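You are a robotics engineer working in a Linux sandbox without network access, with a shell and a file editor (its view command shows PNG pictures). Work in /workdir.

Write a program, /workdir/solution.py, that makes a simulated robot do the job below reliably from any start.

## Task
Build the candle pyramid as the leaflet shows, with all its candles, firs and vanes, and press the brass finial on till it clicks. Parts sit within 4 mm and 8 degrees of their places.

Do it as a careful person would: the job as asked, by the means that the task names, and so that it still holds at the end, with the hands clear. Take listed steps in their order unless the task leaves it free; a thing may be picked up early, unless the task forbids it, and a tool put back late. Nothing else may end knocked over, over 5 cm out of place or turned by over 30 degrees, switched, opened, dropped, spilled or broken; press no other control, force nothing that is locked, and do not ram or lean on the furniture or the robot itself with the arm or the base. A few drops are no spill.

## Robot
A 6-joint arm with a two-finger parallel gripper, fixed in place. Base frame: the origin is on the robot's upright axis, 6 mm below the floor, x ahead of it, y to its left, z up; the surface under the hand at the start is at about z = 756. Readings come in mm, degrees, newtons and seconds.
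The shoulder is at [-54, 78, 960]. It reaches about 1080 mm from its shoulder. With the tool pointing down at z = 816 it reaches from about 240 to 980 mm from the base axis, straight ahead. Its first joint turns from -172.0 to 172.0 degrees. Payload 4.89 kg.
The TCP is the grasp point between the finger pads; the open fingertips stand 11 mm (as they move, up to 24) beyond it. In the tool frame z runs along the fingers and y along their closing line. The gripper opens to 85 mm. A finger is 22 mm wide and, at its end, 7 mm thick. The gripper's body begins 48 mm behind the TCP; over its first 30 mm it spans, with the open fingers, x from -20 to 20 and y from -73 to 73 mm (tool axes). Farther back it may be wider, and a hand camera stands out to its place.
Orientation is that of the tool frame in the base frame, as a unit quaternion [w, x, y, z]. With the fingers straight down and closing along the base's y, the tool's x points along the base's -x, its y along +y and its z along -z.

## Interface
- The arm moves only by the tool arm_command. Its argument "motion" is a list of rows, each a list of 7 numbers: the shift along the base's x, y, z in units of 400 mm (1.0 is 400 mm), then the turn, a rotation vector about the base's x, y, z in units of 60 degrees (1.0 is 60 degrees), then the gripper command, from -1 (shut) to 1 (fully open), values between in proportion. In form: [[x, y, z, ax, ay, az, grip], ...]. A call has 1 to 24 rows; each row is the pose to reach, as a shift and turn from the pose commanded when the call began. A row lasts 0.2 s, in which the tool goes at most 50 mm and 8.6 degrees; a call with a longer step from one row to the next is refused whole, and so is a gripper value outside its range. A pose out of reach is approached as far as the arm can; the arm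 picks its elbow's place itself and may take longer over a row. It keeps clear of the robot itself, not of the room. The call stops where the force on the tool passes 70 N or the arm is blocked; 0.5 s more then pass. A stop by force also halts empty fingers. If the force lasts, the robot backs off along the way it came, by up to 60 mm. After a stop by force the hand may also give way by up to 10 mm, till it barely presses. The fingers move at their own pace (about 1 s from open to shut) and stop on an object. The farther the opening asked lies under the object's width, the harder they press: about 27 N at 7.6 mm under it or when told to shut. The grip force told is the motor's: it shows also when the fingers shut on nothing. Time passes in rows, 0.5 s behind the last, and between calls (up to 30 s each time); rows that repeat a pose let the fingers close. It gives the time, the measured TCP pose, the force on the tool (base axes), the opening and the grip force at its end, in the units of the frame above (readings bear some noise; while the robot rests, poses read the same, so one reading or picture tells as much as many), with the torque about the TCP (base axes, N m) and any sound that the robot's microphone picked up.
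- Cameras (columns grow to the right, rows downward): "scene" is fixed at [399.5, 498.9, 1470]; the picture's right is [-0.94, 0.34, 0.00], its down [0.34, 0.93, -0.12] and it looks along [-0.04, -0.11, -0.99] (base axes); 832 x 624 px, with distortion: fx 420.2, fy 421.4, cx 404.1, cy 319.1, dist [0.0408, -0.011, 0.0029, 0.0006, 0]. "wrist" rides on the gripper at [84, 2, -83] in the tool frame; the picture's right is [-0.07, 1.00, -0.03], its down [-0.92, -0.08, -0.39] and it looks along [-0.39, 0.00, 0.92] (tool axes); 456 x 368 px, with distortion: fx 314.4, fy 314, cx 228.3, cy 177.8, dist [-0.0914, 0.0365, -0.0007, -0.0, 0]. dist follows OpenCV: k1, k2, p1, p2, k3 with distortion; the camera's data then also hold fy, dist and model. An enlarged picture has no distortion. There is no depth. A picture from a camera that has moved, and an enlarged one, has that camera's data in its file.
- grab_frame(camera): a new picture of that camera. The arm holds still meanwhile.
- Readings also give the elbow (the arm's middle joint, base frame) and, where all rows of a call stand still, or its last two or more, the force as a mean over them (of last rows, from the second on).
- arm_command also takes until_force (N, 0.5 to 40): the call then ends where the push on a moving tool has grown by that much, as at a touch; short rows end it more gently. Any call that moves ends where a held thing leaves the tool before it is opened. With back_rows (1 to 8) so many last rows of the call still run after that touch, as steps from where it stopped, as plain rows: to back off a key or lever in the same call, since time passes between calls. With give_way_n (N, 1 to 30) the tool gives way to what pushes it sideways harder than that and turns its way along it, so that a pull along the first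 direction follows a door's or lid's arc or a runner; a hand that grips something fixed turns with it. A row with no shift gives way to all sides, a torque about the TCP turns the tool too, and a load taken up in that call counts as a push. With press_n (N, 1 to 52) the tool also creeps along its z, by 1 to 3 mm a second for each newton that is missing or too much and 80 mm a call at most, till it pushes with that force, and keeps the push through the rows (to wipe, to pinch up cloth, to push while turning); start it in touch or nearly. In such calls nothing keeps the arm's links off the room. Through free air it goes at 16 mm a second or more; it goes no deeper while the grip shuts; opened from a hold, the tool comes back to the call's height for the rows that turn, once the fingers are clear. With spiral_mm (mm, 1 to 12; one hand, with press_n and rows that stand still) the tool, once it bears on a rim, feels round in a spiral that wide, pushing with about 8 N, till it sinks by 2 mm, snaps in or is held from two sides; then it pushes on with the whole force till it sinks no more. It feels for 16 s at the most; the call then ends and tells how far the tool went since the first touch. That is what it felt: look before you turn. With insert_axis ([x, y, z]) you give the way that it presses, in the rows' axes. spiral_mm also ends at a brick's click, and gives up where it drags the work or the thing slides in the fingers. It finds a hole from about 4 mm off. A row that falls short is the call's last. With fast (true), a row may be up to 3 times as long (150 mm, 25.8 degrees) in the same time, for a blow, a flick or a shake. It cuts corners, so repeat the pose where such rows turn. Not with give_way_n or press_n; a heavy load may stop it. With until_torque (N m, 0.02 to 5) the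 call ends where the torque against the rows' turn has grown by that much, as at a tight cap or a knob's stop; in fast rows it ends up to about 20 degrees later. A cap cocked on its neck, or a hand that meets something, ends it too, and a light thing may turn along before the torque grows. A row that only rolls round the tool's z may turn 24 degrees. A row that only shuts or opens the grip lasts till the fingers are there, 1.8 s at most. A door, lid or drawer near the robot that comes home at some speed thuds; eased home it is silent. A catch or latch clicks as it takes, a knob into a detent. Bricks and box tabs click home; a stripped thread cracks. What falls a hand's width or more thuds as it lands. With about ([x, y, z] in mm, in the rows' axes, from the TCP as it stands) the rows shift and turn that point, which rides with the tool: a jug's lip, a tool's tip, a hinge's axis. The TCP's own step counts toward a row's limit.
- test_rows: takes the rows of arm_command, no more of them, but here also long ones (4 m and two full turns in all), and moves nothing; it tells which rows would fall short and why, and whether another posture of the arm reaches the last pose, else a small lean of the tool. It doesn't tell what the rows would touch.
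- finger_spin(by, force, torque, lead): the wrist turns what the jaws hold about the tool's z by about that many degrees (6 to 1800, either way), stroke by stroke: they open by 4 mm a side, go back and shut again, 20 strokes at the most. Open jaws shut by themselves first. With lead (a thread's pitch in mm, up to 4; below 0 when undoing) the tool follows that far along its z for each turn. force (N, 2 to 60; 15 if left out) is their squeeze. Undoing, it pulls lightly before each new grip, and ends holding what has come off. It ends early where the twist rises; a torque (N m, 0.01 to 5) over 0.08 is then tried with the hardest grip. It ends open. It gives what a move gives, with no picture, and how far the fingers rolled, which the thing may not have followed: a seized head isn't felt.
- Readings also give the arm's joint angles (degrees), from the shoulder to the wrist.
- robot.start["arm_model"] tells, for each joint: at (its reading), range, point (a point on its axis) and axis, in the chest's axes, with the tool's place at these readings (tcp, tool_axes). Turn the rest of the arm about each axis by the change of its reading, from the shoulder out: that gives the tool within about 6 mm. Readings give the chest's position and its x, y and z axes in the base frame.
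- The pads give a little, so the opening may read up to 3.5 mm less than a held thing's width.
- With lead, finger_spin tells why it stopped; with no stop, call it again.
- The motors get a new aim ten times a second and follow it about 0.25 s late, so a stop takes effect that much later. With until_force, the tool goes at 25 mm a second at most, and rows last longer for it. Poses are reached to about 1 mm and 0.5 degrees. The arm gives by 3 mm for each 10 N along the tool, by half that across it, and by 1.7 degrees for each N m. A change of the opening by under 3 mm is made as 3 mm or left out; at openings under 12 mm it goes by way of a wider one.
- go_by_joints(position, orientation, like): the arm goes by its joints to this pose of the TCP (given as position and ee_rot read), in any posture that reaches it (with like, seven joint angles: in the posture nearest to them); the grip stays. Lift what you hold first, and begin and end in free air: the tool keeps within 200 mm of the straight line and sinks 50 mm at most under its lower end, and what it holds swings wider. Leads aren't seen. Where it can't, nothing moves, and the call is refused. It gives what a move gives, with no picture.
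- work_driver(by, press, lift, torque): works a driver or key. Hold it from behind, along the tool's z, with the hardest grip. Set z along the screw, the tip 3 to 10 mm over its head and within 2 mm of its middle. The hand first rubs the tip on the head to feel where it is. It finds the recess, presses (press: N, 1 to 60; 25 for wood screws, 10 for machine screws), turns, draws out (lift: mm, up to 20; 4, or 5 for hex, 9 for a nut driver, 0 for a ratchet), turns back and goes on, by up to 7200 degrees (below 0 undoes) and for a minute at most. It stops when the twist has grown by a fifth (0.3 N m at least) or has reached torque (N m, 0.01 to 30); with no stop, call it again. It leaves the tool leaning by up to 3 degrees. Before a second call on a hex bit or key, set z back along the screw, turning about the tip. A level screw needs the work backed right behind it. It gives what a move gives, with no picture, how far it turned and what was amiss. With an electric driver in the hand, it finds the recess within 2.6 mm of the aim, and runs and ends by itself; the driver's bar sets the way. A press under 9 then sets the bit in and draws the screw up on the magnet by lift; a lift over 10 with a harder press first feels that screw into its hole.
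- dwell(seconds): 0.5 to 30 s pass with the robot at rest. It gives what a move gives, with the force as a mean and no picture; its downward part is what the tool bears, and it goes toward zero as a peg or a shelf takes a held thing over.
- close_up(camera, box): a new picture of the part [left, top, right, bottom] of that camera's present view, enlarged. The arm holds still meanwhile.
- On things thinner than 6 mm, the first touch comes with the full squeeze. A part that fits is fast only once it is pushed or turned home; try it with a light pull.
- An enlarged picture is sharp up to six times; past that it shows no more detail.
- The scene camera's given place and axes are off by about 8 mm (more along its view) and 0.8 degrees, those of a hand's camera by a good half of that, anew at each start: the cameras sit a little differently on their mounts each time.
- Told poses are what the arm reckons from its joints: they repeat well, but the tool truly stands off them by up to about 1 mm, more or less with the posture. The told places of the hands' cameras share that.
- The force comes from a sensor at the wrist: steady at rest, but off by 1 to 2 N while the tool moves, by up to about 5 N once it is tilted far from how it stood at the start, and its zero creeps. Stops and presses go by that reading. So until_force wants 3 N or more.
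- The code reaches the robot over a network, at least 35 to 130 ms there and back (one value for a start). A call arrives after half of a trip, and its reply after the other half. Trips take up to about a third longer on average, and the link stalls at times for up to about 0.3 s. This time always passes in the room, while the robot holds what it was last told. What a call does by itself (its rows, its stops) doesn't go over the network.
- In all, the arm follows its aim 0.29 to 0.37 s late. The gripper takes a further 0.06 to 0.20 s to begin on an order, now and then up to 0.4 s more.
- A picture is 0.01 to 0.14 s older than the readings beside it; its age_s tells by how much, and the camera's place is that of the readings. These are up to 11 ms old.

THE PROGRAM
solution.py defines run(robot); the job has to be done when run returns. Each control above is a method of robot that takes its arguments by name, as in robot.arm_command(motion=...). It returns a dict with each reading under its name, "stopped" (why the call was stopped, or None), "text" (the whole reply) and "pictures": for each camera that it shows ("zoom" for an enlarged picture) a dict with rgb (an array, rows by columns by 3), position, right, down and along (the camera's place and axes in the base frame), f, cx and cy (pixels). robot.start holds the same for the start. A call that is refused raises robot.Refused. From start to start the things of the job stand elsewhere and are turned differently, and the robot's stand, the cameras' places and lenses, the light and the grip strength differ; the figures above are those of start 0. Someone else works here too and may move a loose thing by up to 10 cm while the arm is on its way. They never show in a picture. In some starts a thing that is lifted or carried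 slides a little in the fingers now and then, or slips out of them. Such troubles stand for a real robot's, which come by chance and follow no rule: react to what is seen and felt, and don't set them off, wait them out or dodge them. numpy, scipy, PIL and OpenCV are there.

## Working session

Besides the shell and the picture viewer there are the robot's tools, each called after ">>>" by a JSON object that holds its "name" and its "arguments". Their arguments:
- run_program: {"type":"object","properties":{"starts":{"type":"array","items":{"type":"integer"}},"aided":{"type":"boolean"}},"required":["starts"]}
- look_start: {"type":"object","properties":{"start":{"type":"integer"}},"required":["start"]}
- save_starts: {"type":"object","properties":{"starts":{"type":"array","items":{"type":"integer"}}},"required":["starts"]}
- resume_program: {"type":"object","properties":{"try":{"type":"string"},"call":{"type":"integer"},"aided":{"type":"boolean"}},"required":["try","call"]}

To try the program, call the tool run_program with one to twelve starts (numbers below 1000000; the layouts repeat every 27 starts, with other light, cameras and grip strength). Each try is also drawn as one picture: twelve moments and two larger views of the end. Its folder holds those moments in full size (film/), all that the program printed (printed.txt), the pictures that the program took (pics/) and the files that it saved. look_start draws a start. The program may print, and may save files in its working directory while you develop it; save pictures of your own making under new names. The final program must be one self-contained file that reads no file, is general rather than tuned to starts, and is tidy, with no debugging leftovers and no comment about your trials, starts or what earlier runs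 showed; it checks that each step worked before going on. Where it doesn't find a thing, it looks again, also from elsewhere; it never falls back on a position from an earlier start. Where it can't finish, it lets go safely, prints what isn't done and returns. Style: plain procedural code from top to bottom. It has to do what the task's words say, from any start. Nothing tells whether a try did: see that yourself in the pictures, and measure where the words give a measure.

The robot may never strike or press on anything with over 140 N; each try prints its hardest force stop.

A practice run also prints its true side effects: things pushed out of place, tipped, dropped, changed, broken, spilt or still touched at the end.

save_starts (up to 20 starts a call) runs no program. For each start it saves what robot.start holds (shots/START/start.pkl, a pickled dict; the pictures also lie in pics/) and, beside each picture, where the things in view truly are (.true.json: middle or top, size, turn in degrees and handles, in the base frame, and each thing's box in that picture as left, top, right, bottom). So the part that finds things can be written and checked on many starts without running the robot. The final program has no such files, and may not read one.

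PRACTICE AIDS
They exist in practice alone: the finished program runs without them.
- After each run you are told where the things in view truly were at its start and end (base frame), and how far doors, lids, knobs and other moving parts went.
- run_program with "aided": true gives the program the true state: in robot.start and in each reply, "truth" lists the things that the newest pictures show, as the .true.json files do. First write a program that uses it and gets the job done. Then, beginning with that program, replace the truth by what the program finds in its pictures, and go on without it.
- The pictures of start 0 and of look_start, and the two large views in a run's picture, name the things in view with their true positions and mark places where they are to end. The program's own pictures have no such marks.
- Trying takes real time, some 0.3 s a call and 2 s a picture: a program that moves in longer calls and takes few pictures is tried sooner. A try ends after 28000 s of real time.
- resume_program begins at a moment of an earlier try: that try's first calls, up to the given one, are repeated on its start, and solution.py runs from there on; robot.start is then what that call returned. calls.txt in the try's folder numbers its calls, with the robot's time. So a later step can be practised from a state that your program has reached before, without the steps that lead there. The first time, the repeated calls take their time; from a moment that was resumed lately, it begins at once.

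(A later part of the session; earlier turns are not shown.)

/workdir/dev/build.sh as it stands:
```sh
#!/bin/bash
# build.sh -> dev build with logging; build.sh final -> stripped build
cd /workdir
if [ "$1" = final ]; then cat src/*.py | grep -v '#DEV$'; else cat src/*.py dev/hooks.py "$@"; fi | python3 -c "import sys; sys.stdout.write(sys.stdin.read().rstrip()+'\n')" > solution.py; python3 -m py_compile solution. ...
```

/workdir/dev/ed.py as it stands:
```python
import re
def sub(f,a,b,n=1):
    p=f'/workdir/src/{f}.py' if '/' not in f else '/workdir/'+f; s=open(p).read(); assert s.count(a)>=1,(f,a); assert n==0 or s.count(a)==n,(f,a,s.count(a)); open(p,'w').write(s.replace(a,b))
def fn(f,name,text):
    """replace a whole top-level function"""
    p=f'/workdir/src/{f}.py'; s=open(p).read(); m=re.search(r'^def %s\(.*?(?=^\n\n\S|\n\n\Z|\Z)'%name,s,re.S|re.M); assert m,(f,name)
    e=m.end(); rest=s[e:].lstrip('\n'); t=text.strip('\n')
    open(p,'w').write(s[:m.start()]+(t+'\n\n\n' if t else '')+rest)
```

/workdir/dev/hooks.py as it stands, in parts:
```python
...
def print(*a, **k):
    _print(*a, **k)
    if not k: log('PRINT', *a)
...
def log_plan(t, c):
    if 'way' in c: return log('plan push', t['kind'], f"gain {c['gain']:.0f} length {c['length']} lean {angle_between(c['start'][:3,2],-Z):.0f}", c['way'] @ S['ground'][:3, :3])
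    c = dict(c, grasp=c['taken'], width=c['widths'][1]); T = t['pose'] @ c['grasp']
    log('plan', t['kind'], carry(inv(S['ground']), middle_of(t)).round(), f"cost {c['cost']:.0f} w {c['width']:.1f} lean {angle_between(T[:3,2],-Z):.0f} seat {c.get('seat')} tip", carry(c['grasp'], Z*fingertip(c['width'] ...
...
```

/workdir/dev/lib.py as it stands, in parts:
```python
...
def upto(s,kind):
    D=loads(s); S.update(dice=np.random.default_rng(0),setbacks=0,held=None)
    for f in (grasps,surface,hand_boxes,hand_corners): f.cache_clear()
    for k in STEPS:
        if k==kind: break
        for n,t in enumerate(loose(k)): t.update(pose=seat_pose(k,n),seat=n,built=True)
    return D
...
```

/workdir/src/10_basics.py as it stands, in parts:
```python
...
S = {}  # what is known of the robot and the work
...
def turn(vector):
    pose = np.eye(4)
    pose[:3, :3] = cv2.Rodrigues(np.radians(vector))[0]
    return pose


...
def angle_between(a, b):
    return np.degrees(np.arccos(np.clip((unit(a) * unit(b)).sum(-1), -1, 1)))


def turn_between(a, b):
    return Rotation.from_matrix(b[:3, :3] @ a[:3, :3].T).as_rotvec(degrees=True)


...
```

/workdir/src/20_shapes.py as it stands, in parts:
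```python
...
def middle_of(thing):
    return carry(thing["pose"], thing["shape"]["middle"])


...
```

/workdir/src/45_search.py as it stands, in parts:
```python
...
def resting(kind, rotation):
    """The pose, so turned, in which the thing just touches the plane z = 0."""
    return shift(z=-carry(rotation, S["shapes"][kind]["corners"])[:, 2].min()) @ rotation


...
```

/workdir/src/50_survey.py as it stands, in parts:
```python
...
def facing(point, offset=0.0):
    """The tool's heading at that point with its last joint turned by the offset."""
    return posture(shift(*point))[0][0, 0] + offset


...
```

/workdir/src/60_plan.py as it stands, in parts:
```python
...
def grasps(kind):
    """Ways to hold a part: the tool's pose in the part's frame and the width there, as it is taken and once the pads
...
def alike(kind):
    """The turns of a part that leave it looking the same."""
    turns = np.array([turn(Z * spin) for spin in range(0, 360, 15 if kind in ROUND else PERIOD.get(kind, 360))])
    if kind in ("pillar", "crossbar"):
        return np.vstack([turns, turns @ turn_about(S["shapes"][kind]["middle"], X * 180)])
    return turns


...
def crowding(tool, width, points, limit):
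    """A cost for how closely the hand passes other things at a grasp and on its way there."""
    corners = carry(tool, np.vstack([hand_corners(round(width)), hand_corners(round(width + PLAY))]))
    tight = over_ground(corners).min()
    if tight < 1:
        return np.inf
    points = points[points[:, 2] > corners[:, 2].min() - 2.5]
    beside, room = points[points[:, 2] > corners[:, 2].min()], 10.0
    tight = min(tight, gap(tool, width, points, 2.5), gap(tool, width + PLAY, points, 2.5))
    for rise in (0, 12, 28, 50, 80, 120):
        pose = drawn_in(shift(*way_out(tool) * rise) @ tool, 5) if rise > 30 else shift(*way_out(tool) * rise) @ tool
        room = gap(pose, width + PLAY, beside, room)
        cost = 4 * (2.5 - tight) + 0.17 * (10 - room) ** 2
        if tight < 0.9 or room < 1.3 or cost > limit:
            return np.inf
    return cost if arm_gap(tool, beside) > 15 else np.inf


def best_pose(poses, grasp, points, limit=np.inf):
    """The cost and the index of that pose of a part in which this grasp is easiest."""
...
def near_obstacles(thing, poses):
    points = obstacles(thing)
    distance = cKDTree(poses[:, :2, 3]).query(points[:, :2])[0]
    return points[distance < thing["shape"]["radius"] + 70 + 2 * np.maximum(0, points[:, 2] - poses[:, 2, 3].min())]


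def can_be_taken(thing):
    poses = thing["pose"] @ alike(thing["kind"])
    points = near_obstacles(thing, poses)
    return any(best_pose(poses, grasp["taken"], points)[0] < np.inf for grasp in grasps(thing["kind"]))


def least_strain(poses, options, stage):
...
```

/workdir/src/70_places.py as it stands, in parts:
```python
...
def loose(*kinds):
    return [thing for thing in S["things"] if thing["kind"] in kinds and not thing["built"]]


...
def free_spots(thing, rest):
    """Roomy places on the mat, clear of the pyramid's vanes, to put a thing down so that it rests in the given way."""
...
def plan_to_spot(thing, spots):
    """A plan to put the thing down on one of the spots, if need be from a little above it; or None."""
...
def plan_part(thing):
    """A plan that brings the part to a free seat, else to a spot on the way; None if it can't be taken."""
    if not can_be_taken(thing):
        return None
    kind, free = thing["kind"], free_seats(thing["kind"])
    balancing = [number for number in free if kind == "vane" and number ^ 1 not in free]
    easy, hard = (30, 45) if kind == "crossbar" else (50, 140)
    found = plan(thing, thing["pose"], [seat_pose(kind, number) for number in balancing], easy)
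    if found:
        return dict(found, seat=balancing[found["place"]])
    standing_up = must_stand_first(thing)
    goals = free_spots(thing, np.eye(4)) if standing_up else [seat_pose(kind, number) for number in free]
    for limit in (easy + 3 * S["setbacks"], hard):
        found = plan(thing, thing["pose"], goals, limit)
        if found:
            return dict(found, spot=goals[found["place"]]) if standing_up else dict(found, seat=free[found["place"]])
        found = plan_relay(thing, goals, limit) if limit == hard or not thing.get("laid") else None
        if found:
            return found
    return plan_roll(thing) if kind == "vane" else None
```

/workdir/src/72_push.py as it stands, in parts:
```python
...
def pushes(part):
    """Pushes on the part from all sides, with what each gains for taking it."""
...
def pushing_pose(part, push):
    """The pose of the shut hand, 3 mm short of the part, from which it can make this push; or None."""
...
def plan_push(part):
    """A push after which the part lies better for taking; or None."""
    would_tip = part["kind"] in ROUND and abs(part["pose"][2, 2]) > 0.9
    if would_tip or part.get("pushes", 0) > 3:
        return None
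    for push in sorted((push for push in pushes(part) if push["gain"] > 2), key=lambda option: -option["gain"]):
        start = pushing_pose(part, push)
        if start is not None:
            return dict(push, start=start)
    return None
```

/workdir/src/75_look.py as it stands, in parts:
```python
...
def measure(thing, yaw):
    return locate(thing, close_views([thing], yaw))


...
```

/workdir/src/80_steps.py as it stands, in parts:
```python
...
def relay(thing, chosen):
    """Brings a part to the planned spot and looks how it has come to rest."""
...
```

View /workdir/dev/a.png

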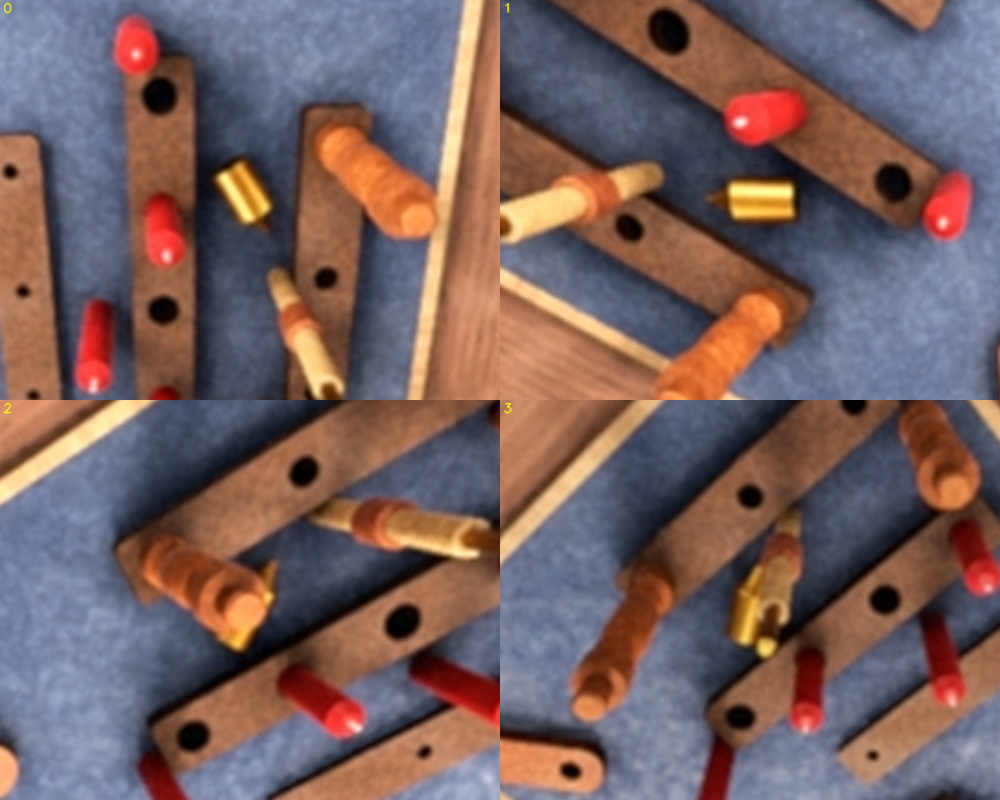

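```bash
cd /workdir; cat > /tmp/e.py <<'E'
exec(open('/workdir/dev/ed.py').read())
sub('60_plan','''        if tight < 0.9 or room < 1.3 or cost > limit:''','''        if min(tight / 0.9, room / 1.3) < 2 / (2 + S["setbacks"]) or cost > limit:''')
sub('60_plan','''at a grasp and on its way there."""''','''at a grasp and on its way there.

    After setbacks it may pass more closely.
    """''')
fn('60_plan','can_be_taken','''
def can_be_taken(thing, pose):
    poses = pose @ alike(thing["kind"])
    points = near_obstacles(thing, poses)
    return any(best_pose(poses, grasp["taken"], points)[0] < np.inf for grasp in grasps(thing["kind"]))
''')
sub('70_places','if not can_be_taken(thing):','if not can_be_taken(thing, thing["pose"]):')
sub('72_push','''    for push in sorted((push for push in pushes(part) if push["gain"] > 2), key=lambda option: -option["gain"]):
        start = pushing_pose(part, push)
        if start is not None:
''','''    hemmed_in = not can_be_taken(part, part["pose"])
    for push in sorted(pushes(part), key=lambda option: -option["gain"]):
        helps = push["gain"] > 2 or hemmed_in and can_be_taken(part, push["result"])
        start = pushing_pose(part, push) if helps else None
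        if start is not None:
''')
E
python3 /tmp/e.py; cat > /tmp/w2.py <<'E'
exec(open('/workdir/dev/t_plan.py').read())
D=upto(128,'crossbar'); t=loose('finial')[0]
t0=time.time(); print(can_be_taken(t,t['pose']),time.time()-t0)
for p in pushes(t): print(round(p['gain'],1),p['length'],p['way']@S['ground'][:3,:3],turn_between(t['pose'],p['result'])[2].round(),can_be_taken(t,p['result']),pushing_pose(t,p) is not None)
for n in (1,2,3):
    S['setbacks']=n; p=plan_part(t); print(n,p and (p['cost'],angle_between((t['pose']@p['taken'])[:3,2],-Z)))
E
python3 /tmp/w2.py; cat dev/search.new | cut -c1-200
```

```text
False 2.2315661907196045
-3.5 8 [-0.88 -0.48  0.  ] 0.0 False False
-8.1 13 [-0.88 -0.48  0.  ] 0.0 True False
-1.6 8 [-0.88 -0.48  0.  ] 11.0 True True
-3.6 13 [-0.88 -0.48  0.  ] 22.0 True True
-0.8 8 [ 0.25 -0.97  0.  ] -2.0 False True
-1.4 13 [ 0.25 -0.97  0.  ] -5.0 True True
-1.9 18 [ 0.25 -0.97  0.  ] -9.0 True True
-2.3 23 [ 0.25 -0.97  0.  ] -13.0 True True
-2.5 28 [ 0.25 -0.97  0.  ] -18.0 True True
-1.0 8 [ 0.4  -0.92  0.  ] -4.0 True True
-1.8 13 [ 0.4  -0.92  0.  ] -9.0 True True
-2.5 18 [ 0.4  -0.92  0.  ] -15.0 True True
-3.0 23 [ 0.4  -0.92  0.  ] -22.0 True True
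-3.3 28 [ 0.4  -0.92  0.  ] -30.0 True True
-1.1 8 [ 0.43 -0.9   0.  ] -4.0 True True
-2.0 13 [ 0.43 -0.9   0.  ] -10.0 True True
-2.8 18 [ 0.43 -0.9   0.  ] -16.0 True True
-3.3 23 [ 0.43 -0.9   0.  ] -23.0 True True
-3.7 28 [ 0.43 -0.9   0.  ] -32.0 True True
-1.2 8 [ 0.45 -0.89  0.  ] -4.0 True False
-2.2 13 [ 0.45 -0.89  0.  ] -10.0 True False
-3.0 18 [ 0.45 -0.89  0.  ] -16.0 True False
-3.7 23 [ 0.45 -0.89  0.  ] -23.0 True False
-4.1 28 [ 0.45 -0.89  0.  ] -31.0 True False
-1.3 8 [ 0.46 -0.89  0.  ] -4.0 True False
-2.4 13 [ 0.46 -0.89  0.  ] -9.0 True False
-3.3 18 [ 0.46 -0.89  0.  ] -15.0 True False
-4.1 23 [ 0.46 -0.89  0.  ] -22.0 True False
-4.6 28 [ 0.46 -0.89  0.  ] -30.0 True False
-1.4 8 [ 0.46 -0.89  0.  ] -4.0 True False
-2.6 13 [ 0.46 -0.89  0.  ] -9.0 True False
-3.7 18 [ 0.46 -0.89  0.  ] -14.0 True False
-4.6 23 [ 0.46 -0.89  0.  ] -21.0 True False
-5.2 28 [ 0.46 -0.89  0.  ] -28.0 True False
-1.5 8 [ 0.47 -0.88  0.  ] -4.0 True False
-2.9 13 [ 0.47 -0.88  0.  ] -8.0 True False
-4.1 18 [ 0.47 -0.88  0.  ] -13.0 True False
-5.2 23 [ 0.47 -0.88  0.  ] -19.0 True False
-6.0 28 [ 0.47 -0.88  0.  ] -26.0 True False
-1.7 8 [ 0.47 -0.88  0.  ] -3.0 True False
-3.2 13 [ 0.47 -0.88  0.  ] -7.0 True False
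-4.6 18 [ 0.47 -0.88  0.  ] -11.0 True False
-6.0 23 [ 0.47 -0.88  0.  ] -16.0 True False
-7.1 28 [ 0.47 -0.88  0.  ] -23.0 True False
-1.8 8 [ 0.47 -0.88  0.  ] -2.0 True False
-3.6 13 [ 0.47 -0.88  0.  ] -5.0 True False
-5.2 18 [ 0.47 -0.88  0.  ] -9.0 True False
-6.9 23 [ 0.47 -0.88  0.  ] -13.0 True False
-8.3 28 [ 0.47 -0.88  0.  ] -19.0 True False
-2.0 8 [ 0.48 -0.88  0.  ] -2.0 True False
-4.0 13 [ 0.48 -0.88  0.  ] -4.0 True False
-5.9 18 [ 0.48 -0.88  0.  ] -7.0 False False
-7.9 23 [ 0.48 -0.88  0.  ] -10.0 False False
-9.7 28 [ 0.48 -0.88  0.  ] -14.0 True False
-2.2 8 [ 0.48 -0.88  0.  ] -1.0 True False
-4.4 13 [ 0.48 -0.88  0.  ] -2.0 True False
-6.6 18 [ 0.48 -0.88  0.  ] -4.0 True False
-9.0 23 [ 0.48 -0.88  0.  ] -6.0 True False
-11.4 28 [ 0.48 -0.88  0.  ] -9.0 True False
-2.4 8 [ 0.48 -0.88  0.  ] -0.0 True False
-4.8 13 [ 0.48 -0.88  0.  ] -1.0 True False
-7.4 18 [ 0.48 -0.88  0.  ] -1.0 False False
-10.2 23 [ 0.48 -0.88  0.  ] -2.0 True False
-13.1 28 [ 0.48 -0.88  0.  ] -3.0 True False
-2.5 8 [ 0.48 -0.88  0.  ] 0.0 True False
-5.2 13 [ 0.48 -0.88  0.  ] 1.0 True False
-8.1 18 [ 0.48 -0.88  0.  ] 1.0 False False
-11.3 23 [ 0.48 -0.88  0.  ] 2.0 True False
-14.8 28 [ 0.48 -0.88  0.  ] 3.0 True False
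-2.7 8 [ 0.48 -0.88  0.  ] 1.0 True False
-5.5 13 [ 0.48 -0.88  0.  ] 3.0 True False
-8.7 18 [ 0.48 -0.88  0.  ] 4.0 True False
-12.2 23 [ 0.48 -0.88  0.  ] 6.0 True False
-2.8 8 [ 0.49 -0.87  0.  ] 2.0 True False
-5.7 13 [ 0.49 -0.87  0.  ] 4.0 True False
-9.2 18 [ 0.49 -0.87  0.  ] 7.0 True False
-13.0 23 [ 0.49 -0.87  0.  ] 10.0 True False
-17.3 28 [ 0.49 -0.87  0.  ] 14.0 True False
-2.9 8 [ 0.49 -0.87  0.  ] 3.0 True False
-6.0 13 [ 0.49 -0.87  0.  ] 6.0 True False
-9.6 18 [ 0.49 -0.87  0.  ] 9.0 True False
-13.5 23 [ 0.49 -0.87  0.  ] 14.0 True False
-3.0 8 [ 0.49 -0.87  0.  ] 3.0 True False
-6.2 13 [ 0.49 -0.87  0.  ] 7.0 True False
-9.8 18 [ 0.49 -0.87  0.  ] 11.0 True False
-13.7 23 [ 0.49 -0.87  0.  ] 16.0 True False
-3.0 8 [ 0.49 -0.87  0.  ] 4.0 True False
-6.3 13 [ 0.49 -0.87  0.  ] 8.0 True False
-10.0 18 [ 0.49 -0.87  0.  ] 13.0 True False
-14.1 23 [ 0.49 -0.87  0.  ] 19.0 True False
-3.1 8 [ 0.5  -0.87  0.  ] 4.0 True False
-6.4 13 [ 0.5  -0.87  0.  ] 9.0 True False
-10.2 18 [ 0.5  -0.87  0.  ] 14.0 True False
-14.3 23 [ 0.5  -0.87  0.  ] 21.0 True False
-3.1 8 [ 0.5  -0.86  0.  ] 4.0 True False
-6.5 13 [ 0.5  -0.86  0.  ] 9.0 True False
-10.2 18 [ 0.5  -0.86  0.  ] 15.0 True False
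-14.3 23 [ 0.5  -0.86  0.  ] 22.0 True False
-3.1 8 [ 0.51 -0.86  0.  ] 4.0 True False
-6.6 13 [ 0.51 -0.86  0.  ] 10.0 True False
-10.3 18 [ 0.51 -0.86  0.  ] 16.0 True False
-14.4 23 [ 0.51 -0.86  0.  ] 23.0 True False
-3.2 8 [ 0.53 -0.85  0.  ] 4.0 True False
-6.7 13 [ 0.53 -0.85  0.  ] 10.0 True False
-10.4 18 [ 0.53 -0.85  0.  ] 16.0 True False
-14.6 23 [ 0.53 -0.85  0.  ] 23.0 True False
-3.3 8 [ 0.56 -0.83  0.  ] 4.0 True False
-6.9 13 [ 0.56 -0.83  0.  ] 9.0 True False
-10.8 18 [ 0.56 -0.83  0.  ] 15.0 True False
-15.2 23 [ 0.56 -0.83  0.  ] 22.0 True False
-3.7 8 [ 0.7  -0.72  0.  ] 2.0 True False
-7.9 13 [ 0.7  -0.72  0.  ] 5.0 True False
-12.6 18 [ 0.7  -0.72  0.  ] 8.0 True False
-3.5 8 [0.88 0.48 0.  ] -11.0 True False
-6.8 13 [0.88 0.48 0.  ] -22.0 True False
-4.3 8 [0.88 0.48 0.  ] -0.0 True False
-9.1 13 [0.88 0.48 0.  ] -0.0 True False
-14.9 18 [0.88 0.48 0.  ] -0.0 True False
-0.6 8 [0.45 0.89 0.  ] 7.0 True True
-1.1 13 [0.45 0.89 0.  ] 16.0 True True
-1.3 18 [0.45 0.89 0.  ] 27.0 True True
-1.4 8 [-0.25  0.97  0.  ] 3.0 True False
-3.7 13 [-0.25  0.97  0.  ] 6.0 True False
-6.1 18 [-0.25  0.97  0.  ] 10.0 True False
-9.1 23 [-0.25  0.97  0.  ] 15.0 True False
-1.5 8 [-0.4   0.92  0.  ] 1.0 True False
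-3.9 13 [-0.4   0.92  0.  ] 1.0 True False
-6.4 18 [-0.4   0.92  0.  ] 2.0 False False
-9.3 23 [-0.4   0.92  0.  ] 4.0 False False
-12.4 28 [-0.4   0.92  0.  ] 5.0 False False
-1.6 8 [-0.43  0.9   0.  ] 0.0 True False
-4.0 13 [-0.43  0.9   0.  ] 1.0 False False
-6.4 18 [-0.43  0.9   0.  ] 1.0 False False
-9.2 23 [-0.43  0.9   0.  ] 1.0 False False
-12.2 28 [-0.43  0.9   0.  ] 2.0 False False
-1.6 8 [-0.45  0.89  0.  ] 0.0 True False
-4.0 13 [-0.45  0.89  0.  ] 0.0 False False
-6.4 18 [-0.45  0.89  0.  ] 0.0 False False
-9.2 23 [-0.45  0.89  0.  ] 0.0 False False
-12.1 28 [-0.45  0.89  0.  ] 1.0 False False
-1.6 8 [-0.46  0.89  0.  ] -0.0 True False
-4.0 13 [-0.46  0.89  0.  ] -0.0 False False
-6.4 18 [-0.46  0.89  0.  ] -0.0 False False
-9.2 23 [-0.46  0.89  0.  ] -0.0 False False
-12.1 28 [-0.46  0.89  0.  ] -0.0 False False
-1.6 8 [-0.46  0.89  0.  ] -0.0 True False
-4.0 13 [-0.46  0.89  0.  ] -0.0 False False
-6.5 18 [-0.46  0.89  0.  ] -0.0 False False
-9.3 23 [-0.46  0.89  0.  ] -0.0 False False
-12.2 28 [-0.46  0.89  0.  ] -0.0 False False
-1.6 8 [-0.47  0.88  0.  ] -0.0 True False
-4.1 13 [-0.47  0.88  0.  ] -0.0 False False
-6.5 18 [-0.47  0.88  0.  ] -0.0 False False
-9.3 23 [-0.47  0.88  0.  ] -0.0 False False
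-12.2 28 [-0.47  0.88  0.  ] -1.0 False False
-1.6 8 [-0.47  0.88  0.  ] -0.0 True False
-4.1 13 [-0.47  0.88  0.  ] -0.0 False False
-6.5 18 [-0.47  0.88  0.  ] -0.0 False False
-9.4 23 [-0.47  0.88  0.  ] -0.0 False False
-12.3 28 [-0.47  0.88  0.  ] -1.0 False False
-1.6 8 [-0.47  0.88  0.  ] -0.0 True False
-4.1 13 [-0.47  0.88  0.  ] -0.0 False False
-6.6 18 [-0.47  0.88  0.  ] -0.0 False False
-9.5 23 [-0.47  0.88  0.  ] -0.0 False False
-12.4 28 [-0.47  0.88  0.  ] -1.0 False False
-1.7 8 [-0.48  0.88  0.  ] -0.0 True False
-4.1 13 [-0.48  0.88  0.  ] -0.0 False False
-6.6 18 [-0.48  0.88  0.  ] -0.0 False False
-9.6 23 [-0.48  0.88  0.  ] -0.0 False False
-12.6 28 [-0.48  0.88  0.  ] -0.0 False False
-1.7 8 [-0.48  0.88  0.  ] -0.0 True False
-4.2 13 [-0.48  0.88  0.  ] -0.0 False False
-6.7 18 [-0.48  0.88  0.  ] -0.0 False False
-9.7 23 [-0.48  0.88  0.  ] -0.0 False False
-12.7 28 [-0.48  0.88  0.  ] -0.0 False False
-1.7 8 [-0.48  0.88  0.  ] -0.0 True False
-4.2 13 [-0.48  0.88  0.  ] -0.0 False False
-6.8 18 [-0.48  0.88  0.  ] -0.0 False False
-9.8 23 [-0.48  0.88  0.  ] -0.0 False False
-1.7 8 [-0.48  0.88  0.  ] 0.0 True False
-4.2 13 [-0.48  0.88  0.  ] 0.0 False False
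-6.8 18 [-0.48  0.88  0.  ] 0.0 False False
-9.8 23 [-0.48  0.88  0.  ] 0.0 False False
-1.7 8 [-0.48  0.88  0.  ] 0.0 True False
-4.3 13 [-0.48  0.88  0.  ] 0.0 False False
-6.9 18 [-0.48  0.88  0.  ] 0.0 False False
-9.9 23 [-0.48  0.88  0.  ] 0.0 False False
-1.7 8 [-0.49  0.87  0.  ] 0.0 True False
-4.3 13 [-0.49  0.87  0.  ] 0.0 False False
-6.9 18 [-0.49  0.87  0.  ] 0.0 False False
-10.0 23 [-0.49  0.87  0.  ] 0.0 False False
-1.7 8 [-0.49  0.87  0.  ] 0.0 True False
-4.3 13 [-0.49  0.87  0.  ] 0.0 False False
-7.0 18 [-0.49  0.87  0.  ] 0.0 False False
-10.1 23 [-0.49  0.87  0.  ] 0.0 False False
-1.8 8 [-0.49  0.87  0.  ] 0.0 True False
-4.4 13 [-0.49  0.87  0.  ] 0.0 False False
-7.1 18 [-0.49  0.87  0.  ] 0.0 False False
-10.2 23 [-0.49  0.87  0.  ] 0.0 False False
-1.8 8 [-0.49  0.87  0.  ] 0.0 True False
-4.4 13 [-0.49  0.87  0.  ] 0.0 False False
-7.1 18 [-0.49  0.87  0.  ] 0.0 False False
-10.3 23 [-0.49  0.87  0.  ] 0.0 False False
-1.8 8 [-0.5   0.87  0.  ] 0.0 True False
-4.4 13 [-0.5   0.87  0.  ] 0.0 False False
-7.2 18 [-0.5   0.87  0.  ] 0.0 False False
-10.3 23 [-0.5   0.87  0.  ] 0.0 False False
-1.8 8 [-0.5   0.86  0.  ] 0.0 True False
-4.5 13 [-0.5   0.86  0.  ] 0.0 False False
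-7.2 18 [-0.5   0.86  0.  ] 0.0 False False
-10.4 23 [-0.5   0.86  0.  ] 0.0 False False
-1.8 8 [-0.51  0.86  0.  ] -0.0 True False
-4.5 13 [-0.51  0.86  0.  ] -0.0 False False
-7.2 18 [-0.51  0.86  0.  ] -0.0 False False
-10.4 23 [-0.51  0.86  0.  ] -0.0 False False
-1.8 8 [-0.53  0.85  0.  ] -0.0 True False
-4.5 13 [-0.53  0.85  0.  ] -1.0 False False
-7.2 18 [-0.53  0.85  0.  ] -1.0 False False
-10.4 23 [-0.53  0.85  0.  ] -1.0 False False
-1.8 8 [-0.56  0.83  0.  ] -1.0 True False
-4.5 13 [-0.56  0.83  0.  ] -2.0 False False
-7.2 18 [-0.56  0.83  0.  ] -3.0 False False
-10.2 23 [-0.56  0.83  0.  ] -4.0 False False
-13.3 28 [-0.56  0.83  0.  ] -5.0 False False
-1.9 8 [-0.7   0.72  0.  ] -3.0 True False
-4.4 13 [-0.7   0.72  0.  ] -6.0 False False
-6.9 18 [-0.7   0.72  0.  ] -11.0 False False
-9.1 23 [-0.7   0.72  0.  ] -16.0 True False
-11.1 28 [-0.7   0.72  0.  ] -22.0 True False
-2.7 8 [-0.99  0.11  0.  ] -7.0 False True
-6.1 13 [-0.99  0.11  0.  ] -16.0 True True
-9.1 18 [-0.99  0.11  0.  ] -27.0 True True
1 (np.float64(59.309736021296544), np.float64(28.99528006825149))
2 (np.float64(59.303209860755246), np.float64(28.99528006825153))
3 (np.float64(60.494141835681496), np.float64(28.99528006825149))
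108 med 1.0 miss [] [(0.35, 'finial'), (0.53, 'fir')] OLD finial:5 fir+fin+
109 med 1.0 miss [] [(0.45, 'candle'), (0.5, 'candle')] can+can+can+
110 med 0.9 miss [] [(0.53, 'vane rack'), (0.54, 'fir')] fir+
111 med 1.2 miss [] [(0.43, 'candle rack'), (0.53, 'fir')] pil+fir+
112 med 0.6 miss [] [(0.49, 'leaflet'), (0.57, 'pillar')] 
113 med 1.4 miss [] [(0.32, 'finial'), (0.44, 'fir')] pil+sha+fir+fir+fin+
114 med 0.8 miss [] [(0.55, 'shaft'), (0.58, 'pillar')] 
115 med 1.3 miss [] [(0.36, 'finial'), (0.54, 'fir')] fir+fin+
116 med 0.9 miss [] [(0.5, 'pillar rack'), (0.53, 'leaflet')] 
117 med 0.5 miss [] [(0.54, 'finial'), (0.54, 'fir')] fin+fir+
118 med 1.0 miss [] [(0.58, 'finial'), (0.61, 'fir')] 
119 med 1.1 miss [] [(0.43, 'finial'), (0.52, 'fir')] sha+fir+fin+
120 med 1.0 miss [] [(0.49, 'fir'), (0.58, 'vane rack')] fir+
121 med 0.9 miss [] [(0.54, 'vane rack'), (0.56, 'leaflet')] 
122 med 0.9 miss [] [(0.58, 'vane'), (0.59, 'pillar rack')] 
123 med 0.6 miss [] [(0.47, 'vane rack'), (0.52, 'finial')] fin+
124 med 1.4 miss [] [(0.49, 'fir'), (0.52, 'pillar')] OLD finial:213 can+can+can+can+pil+fir+
125 med 0.8 miss [] [(0.56, 'vane rack'), (0.58, 'fir')] OLD leaflet:6 
126 med 2.0 miss [] [(0.45, 'finial'), (0.53, 'pillar')] sha+pil+fin+
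127 med 0.8 miss [] [(0.5, 'finial'), (0.54, 'leaflet')] fin+
128 med 1.3 miss [] [(0.48, 'fir'), (0.5, 'vane rack')] fin+pil+sha+fir+
129 med 1.2 miss [] [(0.56, 'pillar'), (0.61, 'vane rack')] 
130 med 1.2 miss [] [(0.41, 'candle'), (0.49, 'candle')] fir+fin+can+can+
131 med 0.7 miss [] [(0.56, 'pillar'), (0.59, 'shaft')] 
132 med 1.1 miss [] [(0.37, 'finial'), (0.52, 'fir')] sha+fir+fin+
133 med 0.9 miss [] [(0.36, 'finial'), (0.53, 'fir')] OLD vane:238 OLD vane:389 fir+fin+
134 med 1.2 miss [] [(0.54, 'vane rack'), (0.56, 'finial')] 
```

```bash
cd /workdir; cat > /tmp/e.py <<'E'
exec(open('/workdir/dev/ed.py').read())
sub('72_push','''    hemmed_in = not can_be_taken(part, part["pose"])
    for push in sorted(pushes(part), key=lambda option: -option["gain"]):
        helps = push["gain"] > 2 or hemmed_in and can_be_taken(part, push["result"])
        start = pushing_pose(part, push) if helps else None
        if start is not None:
''','''    for push in sorted((push for push in pushes(part) if push["gain"] > 2), key=lambda option: -option["gain"]):
        start = pushing_pose(part, push)
        if start is not None:
''')
fn('60_plan','can_be_taken','''
def can_be_taken(thing):
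    poses = thing["pose"] @ alike(thing["kind"])
    points = near_obstacles(thing, poses)
    return any(best_pose(poses, grasp["taken"], points)[0] < np.inf for grasp in grasps(thing["kind"]))
''')
sub('70_places','if not can_be_taken(thing, thing["pose"]):','if not can_be_taken(thing):')
E
python3 /tmp/e.py; cat > dev/x_lay.py <<'E'

_add_part = add_part
def add_part(kind):
    if kind == 'fir' and not S.get('xlaid'):
        t = min(loose('fir'), key=lambda t: (lambda p: p['cost'] if p else 999)(plan_part(t)))
        measure(t, facing(middle_of(t)))
        c = plan_to_spot(t, free_spots(t, resting('fir', turn(Y*103))))
        S['xlaid'] = True
        if c:
            log_plan(t, c); relay(t, c); t['laid'] = False; return
    _add_part(kind)
E
dev/build.sh dev/x_lay.py
```

```text
2094 solution.py
```

>>> {"name": "run_program", "arguments": {"starts": [245,263,251,250,246,248]}}

```text
start 245: the program ran to its end; ended at 942 s after 574 calls; force stops 0; side effects: pyr fir1 on the floor; picture: runs/022_start245/film.png
truly, at the start (base frame, mm): red pyramid candle middle [722.0, 431.0, 796.0], turned -158.0 degrees; red pyramid candle middle [735.0, 500.0, 796.0], turned -104.0 degrees; red pyramid candle middle [739.0, 544.0, 796.0], turned -84.0 degrees; red pyramid candle middle [721.0, 592.0, 796.0], turned -150.0 degrees; white turntable middle [395.0, 493.0, 777.0], turned -162.0 degrees; green peg fir middle [624.0, 435.0, 787.0], turned 138.0 degrees; green peg fir middle [689.0, 404.0, 779.0], turned 174.0 degrees; pyramid shaft middle [831.0, 561.0, 828.0], turned -167.0 degrees; turned pillar middle [807.0, 507.0, 822.0], turned -131.0 degrees; turned pillar middle [802.0, 450.0, 822.0], turned -70.0 degrees; pyramid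 crossbar middle [850.0, 712.0, 767.0], turned -126.0 degrees; vane hub middle [558.0, 490.0, 769.0], turned -48.0 degrees; pyramid vane middle [277.0, 487.0, 774.0], turned 176.0 degrees; pyramid vane middle [281.0, 534.0, 775.0], turned 176.0 degrees; pyramid vane middle [285.0, 581.0, 775.0], turned 176.0 degrees; pyramid vane middle [288.0, 628.0, 774.0], turned 176.0 degrees
truly, at the end (base frame, mm): red pyramid candle middle [669.0, 583.0, 813.0], turned -140.0 degrees; red pyramid candle middle [498.0, 685.0, 813.0], turned -78.0 degrees; red pyramid candle middle [675.0, 673.0, 813.0], turned -128.0 degrees; red pyramid candle middle [493.0, 595.0, 813.0], turned -149.0 degrees; white turntable middle [584.0, 634.0, 797.0], turned -124.0 degrees; green peg fir middle [469.0, 478.0, 787.0], turned -96.0 degrees; green peg fir middle [543.0, 472.0, 787.0], turned 125.0 degrees; pyramid shaft middle [882.0, 572.0, 828.0], turned -166.0 degrees; turned pillar middle [859.0, 518.0, 822.0], turned -130.0 degrees; turned pillar middle [856.0, 461.0, 822.0], turned -70.0 degrees; pyramid crossbar middle [899.0, 724.0, 767.0], turned -126.0 degrees; vane hub middle [610.0, 496.0, 769.0], turned -47.0 degrees; pyramid vane middle [330.0, 490.0, 774.0], turned 176.0 degrees; pyramid vane middle [333.0, 537.0, 774.0], turned 176.0 degrees; pyramid vane middle [336.0, 584.0, 774.0], turned 176.0 degrees; pyramid vane middle [339.0, 631.0, 774.0], turned 176.0 degrees
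Setback: the fir can't be made out in the fingers.
Setback: a fir is not where it was.
Setback: a fir slipped out of the fingers.
Not done: fir, shaft, pillar, crossbar, hub, vane, finial.

start 263: the program ran to its end; ended at 1926 s after 1180 calls; force stops 0; side effects: none; picture: runs/022_start263/film.png
truly, at the start (base frame, mm): red pyramid candle middle [687.0, 270.0, 793.0], turned 98.0 degrees; red pyramid candle middle [667.0, 312.0, 793.0], turned 1.0 degrees; red pyramid candle middle [704.0, 355.0, 793.0], turned 170.0 degrees; red pyramid candle middle [708.0, 420.0, 793.0], turned -150.0 degrees; white turntable middle [411.0, 333.0, 775.0], turned 37.0 degrees; green peg fir middle [763.0, 195.0, 777.0], turned -9.0 degrees; green peg fir middle [579.0, 235.0, 777.0], turned 32.0 degrees; green peg fir middle [557.0, 343.0, 785.0], turned -162.0 degrees; pyramid shaft middle [748.0, 311.0, 826.0], turned 125.0 degrees; turned pillar middle [731.0, 246.0, 819.0], turned 141.0 degrees; turned pillar middle [777.0, 366.0, 819.0], turned 1.0 degrees; pyramid crossbar middle [816.0, 502.0, 765.0], turned -153.0 degrees; vane hub middle [477.0, 258.0, 765.0], turned -44.0 degrees; pyramid vane middle [148.0, 332.0, 757.0], turned 116.0 degrees; pyramid vane middle [254.0, 398.0, 772.0], turned 169.0 degrees; pyramid vane middle [263.0, 444.0, 772.0], turned 169.0 degrees
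truly, at the end (base frame, mm): red pyramid candle middle [606.0, 488.0, 810.0], turned 143.0 degrees; red pyramid candle middle [435.0, 521.0, 810.0], turned 37.0 degrees; red pyramid candle middle [418.0, 434.0, 810.0], turned -169.0 degrees; white turntable middle [512.0, 461.0, 794.0], turned -11.0 degrees; green peg fir middle [544.0, 455.0, 805.0], turned -77.0 degrees; green peg fir middle [501.0, 491.0, 805.0], turned 107.0 degrees; green peg fir middle [491.0, 437.0, 805.0], turned -155.0 degrees; pyramid shaft middle [512.0, 461.0, 860.0], turned 142.0 degrees; turned pillar middle [574.0, 449.0, 822.0], turned 170.0 degrees; turned pillar middle [450.0, 473.0, 822.0], turned 11.0 degrees; pyramid crossbar middle [512.0, 461.0, 874.0], turned 169.0 degrees; vane hub middle [513.0, 461.0, 908.0], turned 52.0 degrees; pyramid vane middle [551.0, 510.0, 915.0], turned 52.0 degrees; pyramid vane middle [450.0, 470.0, 915.0], turned 172.0 degrees; pyramid vane middle [474.0, 412.0, 915.0], turned -128.0 degrees; pyramid vane middle [575.0, 452.0, 915.0], turned -8.0 degrees
Setback: the fingers met something on the way to a finial.
Setback: the fingers met something on the way to a finial.
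Setback: the fingers met something on the way to a finial.
Setback: the fingers met something on the way to a finial.
Setback: the fingers met something on the way to a finial.
Setback: the fingers met something on the way to a finial.
Setback: the fingers met something on the way to a finial.
Setback: the fingers met something on the way to a finial.
Setback: the fingers met something on the way to a finial.
Setback: the vane can't be taken where it is.
Setback: the vane can't be taken where it is.
Setback: the fingers met something on the way to a finial.
Setback: the fingers met something on the way to a finial.
Setback: the fingers met something on the way to a finial.
Setback: the fingers met something on the way to a finial.
Setback: the fingers met something on the way to a finial.
Not done: finial.

start 251: the program ran to its end; ended at 1504 s after 1057 calls; force stops 0; side effects: none; picture: runs/022_start251/film.png
truly, at the start (base frame, mm): red pyramid candle middle [731.0, 203.0, 796.0], turned 59.0 degrees; red pyramid candle middle [741.0, 246.0, 796.0], turned -13.0 degrees; red pyramid candle middle [752.0, 289.0, 796.0], turned -84.0 degrees; red pyramid candle middle [781.0, 313.0, 796.0], turned 166.0 degrees; white turntable middle [406.0, 307.0, 777.0], turned 58.0 degrees; green peg fir middle [628.0, 190.0, 787.0], turned 55.0 degrees; green peg fir middle [849.0, 253.0, 787.0], turned -70.0 degrees; green peg fir middle [643.0, 283.0, 787.0], turned -27.0 degrees; pyramid shaft middle [788.0, 233.0, 829.0], turned -151.0 degrees; turned pillar middle [774.0, 202.0, 822.0], turned -168.0 degrees; turned pillar middle [797.0, 291.0, 822.0], turned -26.0 degrees; pyramid crossbar middle [874.0, 439.0, 767.0], turned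 -156.0 degrees; vane hub middle [520.0, 253.0, 769.0], turned -39.0 degrees; pyramid vane middle [219.0, 263.0, 761.0], turned 144.0 degrees; pyramid vane middle [299.0, 352.0, 775.0], turned 166.0 degrees; pyramid vane middle [310.0, 397.0, 775.0], turned 166.0 degrees
truly, at the end (base frame, mm): red pyramid candle middle [488.0, 469.0, 813.0], turned 102.0 degrees; red pyramid candle middle [638.0, 339.0, 813.0], turned 17.0 degrees; red pyramid candle middle [466.0, 381.0, 814.0], turned -52.0 degrees; red pyramid candle middle [659.0, 427.0, 813.0], turned 64.0 degrees; white turntable middle [563.0, 404.0, 797.0], turned 105.0 degrees; green peg fir middle [554.0, 436.0, 808.0], turned 152.0 degrees; green peg fir middle [540.0, 380.0, 808.0], turned 151.0 degrees; green peg fir middle [594.0, 395.0, 808.0], turned -146.0 degrees; pyramid shaft middle [563.0, 404.0, 863.0], turned 179.0 degrees; turned pillar middle [501.0, 419.0, 825.0], turned -137.0 degrees; turned pillar middle [625.0, 388.0, 825.0], turned -25.0 degrees; pyramid crossbar middle [563.0, 404.0, 878.0], turned 166.0 degrees; vane hub middle [562.0, 403.0, 912.0], turned -15.0 degrees; pyramid vane middle [623.0, 387.0, 919.0], turned -15.0 degrees; pyramid vane middle [546.0, 465.0, 919.0], turned 105.0 degrees; pyramid vane middle [517.0, 359.0, 918.0], turned -135.0 degrees
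Setback: the fir sits too badly in the fingers to be placed.
The pyramid is built.

start 250: the program ran to its end; ended at 1382 s after 986 calls; force stops 0; side effects: none; picture: runs/022_start250/film.png
truly, at the start (base frame, mm): red pyramid candle middle [628.0, 480.0, 799.0], turned -129.0 degrees; red pyramid candle middle [592.0, 558.0, 799.0], turned -68.0 degrees; red pyramid candle middle [640.0, 578.0, 799.0], turned -62.0 degrees; red pyramid candle middle [596.0, 641.0, 799.0], turned 113.0 degrees; white turntable middle [294.0, 473.0, 780.0], turned -13.0 degrees; green peg fir middle [719.0, 632.0, 790.0], turned 131.0 degrees; green peg fir middle [514.0, 490.0, 790.0], turned -87.0 degrees; green peg fir middle [757.0, 456.0, 783.0], turned -32.0 degrees; pyramid shaft middle [662.0, 615.0, 832.0], turned 53.0 degrees; turned pillar middle [688.0, 559.0, 825.0], turned 94.0 degrees; turned pillar middle [669.0, 479.0, 825.0], turned -43.0 degrees; pyramid crossbar middle [689.0, 728.0, 770.0], turned 62.0 degrees; vane hub middle [431.0, 473.0, 772.0], turned -177.0 degrees; pyramid vane middle [160.0, 507.0, 778.0], turned 179.0 degrees; pyramid vane middle [161.0, 554.0, 778.0], turned 179.0 degrees; pyramid vane middle [161.0, 601.0, 778.0], turned 179.0 degrees
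truly, at the end (base frame, mm): red pyramid candle middle [496.0, 707.0, 816.0], turned -93.0 degrees; red pyramid candle middle [319.0, 710.0, 816.0], turned -38.0 degrees; red pyramid candle middle [495.0, 616.0, 816.0], turned -36.0 degrees; red pyramid candle middle [317.0, 619.0, 816.0], turned 132.0 degrees; white turntable middle [407.0, 663.0, 800.0], turned 1.0 degrees; green peg fir middle [391.0, 635.0, 811.0], turned -44.0 degrees; green peg fir middle [391.0, 691.0, 811.0], turned -46.0 degrees; turned pillar middle [471.0, 662.0, 829.0], turned 113.0 degrees; turned pillar middle [343.0, 664.0, 829.0], turned -10.0 degrees; pyramid crossbar middle [407.0, 663.0, 881.0], turned -1.0 degrees; vane hub middle [408.0, 664.0, 915.0], turned -180.0 degrees; pyramid vane middle [439.0, 719.0, 922.0], turned 60.0 degrees; pyramid vane middle [376.0, 719.0, 922.0], turned 120.0 degrees; pyramid vane middle [344.0, 663.0, 922.0], turned -180.0 degrees; pyramid vane middle [376.0, 609.0, 922.0], turned -120.0 degrees; pyramid vane middle [440.0, 609.0, 922.0], turned -60.0 degrees
Setback: the fir sits too badly in the fingers to be placed.
The pyramid is built.

start 246: the program ran to its end; ended at 1488 s after 1064 calls; force stops 0; side effects: none; picture: runs/022_start246/film.png
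truly, at the start (base frame, mm): red pyramid candle middle [624.0, 475.0, 799.0], turned 81.0 degrees; red pyramid candle middle [627.0, 520.0, 799.0], turned -97.0 degrees; red pyramid candle middle [630.0, 565.0, 799.0], turned 24.0 degrees; red pyramid candle middle [633.0, 611.0, 799.0], turned 18.0 degrees; white turntable middle [286.0, 508.0, 780.0], turned -113.0 degrees; green peg fir middle [605.0, 504.0, 783.0], turned -122.0 degrees; green peg fir middle [527.0, 533.0, 790.0], turned 108.0 degrees; green peg fir middle [591.0, 445.0, 790.0], turned 94.0 degrees; pyramid shaft middle [700.0, 528.0, 832.0], turned -88.0 degrees; turned pillar middle [696.0, 470.0, 826.0], turned 77.0 degrees; turned pillar middle [703.0, 586.0, 826.0], turned -86.0 degrees; pyramid crossbar middle [626.0, 710.0, 769.0], turned 10.0 degrees; vane hub middle [435.0, 472.0, 771.0], turned 17.0 degrees; pyramid vane middle [158.0, 501.0, 777.0], turned 176.0 degrees; pyramid vane middle [162.0, 549.0, 777.0], turned 176.0 degrees; pyramid vane middle [165.0, 597.0, 777.0], turned 176.0 degrees
truly, at the end (base frame, mm): red pyramid candle middle [331.0, 700.0, 816.0], turned 81.0 degrees; red pyramid candle middle [511.0, 688.0, 816.0], turned -125.0 degrees; red pyramid candle middle [505.0, 596.0, 816.0], turned 18.0 degrees; red pyramid candle middle [325.0, 608.0, 816.0], turned 38.0 degrees; white turntable middle [418.0, 648.0, 800.0], turned -123.0 degrees; green peg fir middle [400.0, 620.0, 811.0], turned 129.0 degrees; turned pillar middle [352.0, 653.0, 829.0], turned 103.0 degrees; turned pillar middle [483.0, 644.0, 829.0], turned -95.0 degrees; pyramid crossbar middle [418.0, 648.0, 882.0], turned -4.0 degrees; vane hub middle [418.0, 648.0, 917.0], turned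 57.0 degrees; pyramid vane middle [447.0, 590.0, 924.0], turned -63.0 degrees; pyramid vane middle [353.0, 652.0, 924.0], turned 177.0 degrees; pyramid vane middle [389.0, 706.0, 924.0], turned 117.0 degrees; pyramid vane middle [382.0, 594.0, 924.0], turned -123.0 degrees; pyramid vane middle [454.0, 702.0, 924.0], turned 57.0 degrees; pyramid vane middle [483.0, 644.0, 924.0], turned -3.0 degrees
Setback: a finial slipped out of the fingers.
The pyramid is built.

start 248: the program ran to its end; ended at 1388 s after 1063 calls; force stops 1, the hardest at 93 N; side effects: none; picture: runs/022_start248/film.png
truly, at the start (base frame, mm): red pyramid candle middle [753.0, 296.0, 796.0], turned -65.0 degrees; red pyramid candle middle [761.0, 341.0, 796.0], turned -58.0 degrees; red pyramid candle middle [768.0, 387.0, 796.0], turned -41.0 degrees; red pyramid candle middle [757.0, 454.0, 796.0], turned 49.0 degrees; white turntable middle [431.0, 341.0, 777.0], turned -72.0 degrees; green peg fir middle [663.0, 307.0, 787.0], turned 15.0 degrees; green peg fir middle [757.0, 257.0, 787.0], turned 3.0 degrees; green peg fir middle [787.0, 223.0, 779.0], turned 72.0 degrees; pyramid shaft middle [842.0, 423.0, 830.0], turned -136.0 degrees; turned pillar middle [836.0, 343.0, 824.0], turned -16.0 degrees; turned pillar middle [826.0, 284.0, 824.0], turned -176.0 degrees; pyramid crossbar middle [799.0, 503.0, 766.0], turned -171.0 degrees; vane hub middle [556.0, 342.0, 768.0], turned -124.0 degrees; pyramid vane middle [282.0, 366.0, 774.0], turned 171.0 degrees; pyramid vane middle [289.0, 414.0, 774.0], turned 171.0 degrees; pyramid vane middle [297.0, 463.0, 774.0], turned 171.0 degrees
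truly, at the end (base frame, mm): red pyramid candle middle [461.0, 459.0, 814.0], turned -63.0 degrees; red pyramid candle middle [659.0, 523.0, 814.0], turned -52.0 degrees; red pyramid candle middle [644.0, 430.0, 814.0], turned -37.0 degrees; red pyramid candle middle [476.0, 553.0, 814.0], turned 63.0 degrees; white turntable middle [560.0, 491.0, 797.0], turned -9.0 degrees; green peg fir middle [548.0, 523.0, 808.0], turned 125.0 degrees; green peg fir middle [539.0, 464.0, 808.0], turned -136.0 degrees; turned pillar middle [626.0, 481.0, 827.0], turned 0.0 degrees; turned pillar middle [494.0, 502.0, 827.0], turned -162.0 degrees; pyramid crossbar middle [561.0, 491.0, 882.0], turned 171.0 degrees; vane hub middle [561.0, 492.0, 917.0], turned -128.0 degrees; pyramid vane middle [586.0, 430.0, 925.0], turned -68.0 degrees; pyramid vane middle [495.0, 501.0, 925.0], turned 172.0 degrees; pyramid vane middle [520.0, 440.0, 925.0], turned -128.0 degrees; pyramid vane middle [627.0, 482.0, 924.0], turned -8.0 degrees; pyramid vane middle [536.0, 553.0, 924.0], turned 112.0 degrees
Setback: the arm did not get to where it should.
The pyramid is built.
```

```bash
cd /workdir; cat dev/fn.sh; cat dev/v.py; grep -n "=====\|PRINT\|plan " runs/022_start245/log.txt | cut -c1-170 | tail -50
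```

```text
L () 
{ 
    grep -v "  mv" runs/$1*/log.txt | awk -F'[c\\]]' -v a=$2 -v b=$3 '$2>=a && $2<=b' | cut -c1-${4:-170} | sed 's/^\[[0-9]*|[0-9]*|/[/'
}
M(){ cat runs/$1*/log.txt | awk -F"[c\\\\]]" -v a=$2 -v b=$3 "\$2>=a && \$2<=b" | cut -c1-${4:-190} | sed "s/^\[[0-9]*|[0-9]*|/[/"; }; export OMP_NUM_THREADS=1
"""v.py RUN COLS WIDTH n[:view][r] ... -> dev/a.png ; r = raw"""
exec(open('/workdir/dev/lib.py').read())
def getd(run,n):
    d=pickle.load(open(glob.glob(f'/workdir/runs/{run}*/d/{int(n):03d}.pkl')[0],'rb'))
    if S.get('scale')!=d['scale']: make_shapes(d['scale']); [f.cache_clear() for f in (grasps,surface,hand_boxes,hand_corners)]
    for t in d['things']+[d[k] for k in ('before','found') if k in d]: t['shape']=S['shapes'][t['kind']]
    S.update(ground=d['ground'],things=d['things'],base=d['things'][0],lost=[],held=None)
    if 'found' in d:
        d['me']=min((t for t in d['things'] if t['kind']==d['found']['kind']),key=lambda t:abs(t['pose']-d['before']['pose']).sum(),default=d['before']); d['around']=others(d['me'])
    if d['views']: S['mount']=inv(d['views'][0]['tool'])@d['views'][0]['eye']
    return d
if __name__=='__main__' and sys.argv[0].endswith('v.py'):
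    run,cols,w=sys.argv[1],int(sys.argv[2]),int(sys.argv[3]); ims=[];nm=[]
    for a in sys.argv[4:]:
        if '_' in a: run=a; continue
        raw=a.endswith('r'); a=a.rstrip('r'); n,*k=a.split(':'); d=getd(run,n)
        for v in ([d['views'][int(k[0])]] if k else d['views']):
            T=[] if raw else [d['found']] if d['tag'] in('fit','hold') else d['things']
            ims.append(overlay(v,T,d.get('around',d['things'])+([d['me']] if 'me' in d and len(T)>1 else []))); nm.append(f"{n} {d['tag']}")
    mont(ims,cols,w,names=nm)
6:[109|191|c63] ===== candle
8:[117|200|c69] plan candle [212. -24.  38.] cost 3 w 13.2 lean 0 seat 0 tip [-0.   0.  32.8]
34:[162|273|c106] ===== candle
37:[169|280|c112] plan candle [ 204. -138.   38.] cost 3 w 13.2 lean 0 seat 2 tip [ 0.   0.  32.8]
63:[210|358|c149] ===== candle
65:[216|365|c155] plan candle [212. -68.  38.] cost 3 w 13.2 lean 0 seat 1 tip [ 0.   0.  32.8]
92:[261|453|c193] ===== candle
94:[267|460|c199] plan candle [190.  22.  38.] cost 3 w 13.2 lean 0 seat 3 tip [ 0.   0.  32.8]
120:[310|551|c236] ===== turntable
123:[317|559|c242] plan turntable [-127. -101.   16.] cost 4 w 19.8 lean 0 seat 0 tip [ 0.   0.  10.7]
147:[358|624|c276] ===== fir
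149:[366|634|c280] plan fir [ 105. -142.   26.] cost 47 w 21.6 lean 45 seat None tip [ 0.   0.  12.2]
159:[405|690|c300] ===== fir
161:[415|701|c306] plan fir [-120.  -90.    9.] cost 48 w 21.6 lean 57 seat None tip [ 0.6  0.6 11.4]
172:[450|758|c325] ===== fir
177:[485|793|c346] plan fir [ 173. -169.   18.] cost 10 w 21.6 lean 0 seat 2 tip [0.  0.  9.7]
188:[524|844|c370] PRINT Setback: the fir can't be made out in the fingers.
190:[542|878|c376] ===== fir
196:[580|923|c400] PRINT Setback: a fir is not where it was.
197:[584|925|c402] ===== fir
201:[623|983|c422] plan fir [ -74. -133.    9.] cost 15 w 21.6 lean 6 seat None tip [ 5.4  0.  13.2]
211:[666|1043|c442] ===== fir
213:[683|1072|c448] plan fir [-167. -120.    9.] cost 25 w 21.6 lean 17 seat None tip [ 2.4 -0.6 12.7]
220:[707|1102|c458] PRINT Setback: a fir slipped out of the fingers.
221:[710|1105|c460] ===== fir
224:[743|1152|c476] plan fir [-115. -104.    9.] cost 14 w 21.6 lean 7 seat None tip [ 5.4  0.  13.2]
234:[785|1211|c496] ===== fir
236:[797|1223|c502] plan fir [-49. -91.   8.] cost 61 w 21.6 lean 57 seat None tip [-1.1  0.  13.3]
246:[833|1271|c522] ===== fir
248:[852|1304|c528] plan fir [-139.  -75.    9.] cost 11 w 21.6 lean 2 seat None tip [ 5.4  0.  13.2]
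258:[893|1349|c547] ===== fir
260:[903|1361|c553] plan fir [-60. -75.   8.] cost 62 w 21.6 lean 57 seat None tip [-5.3  0.   9. ]
270:[942|1411|c574] PRINT Not done: fir, shaft, pillar, crossbar, hub, vane, finial.
```

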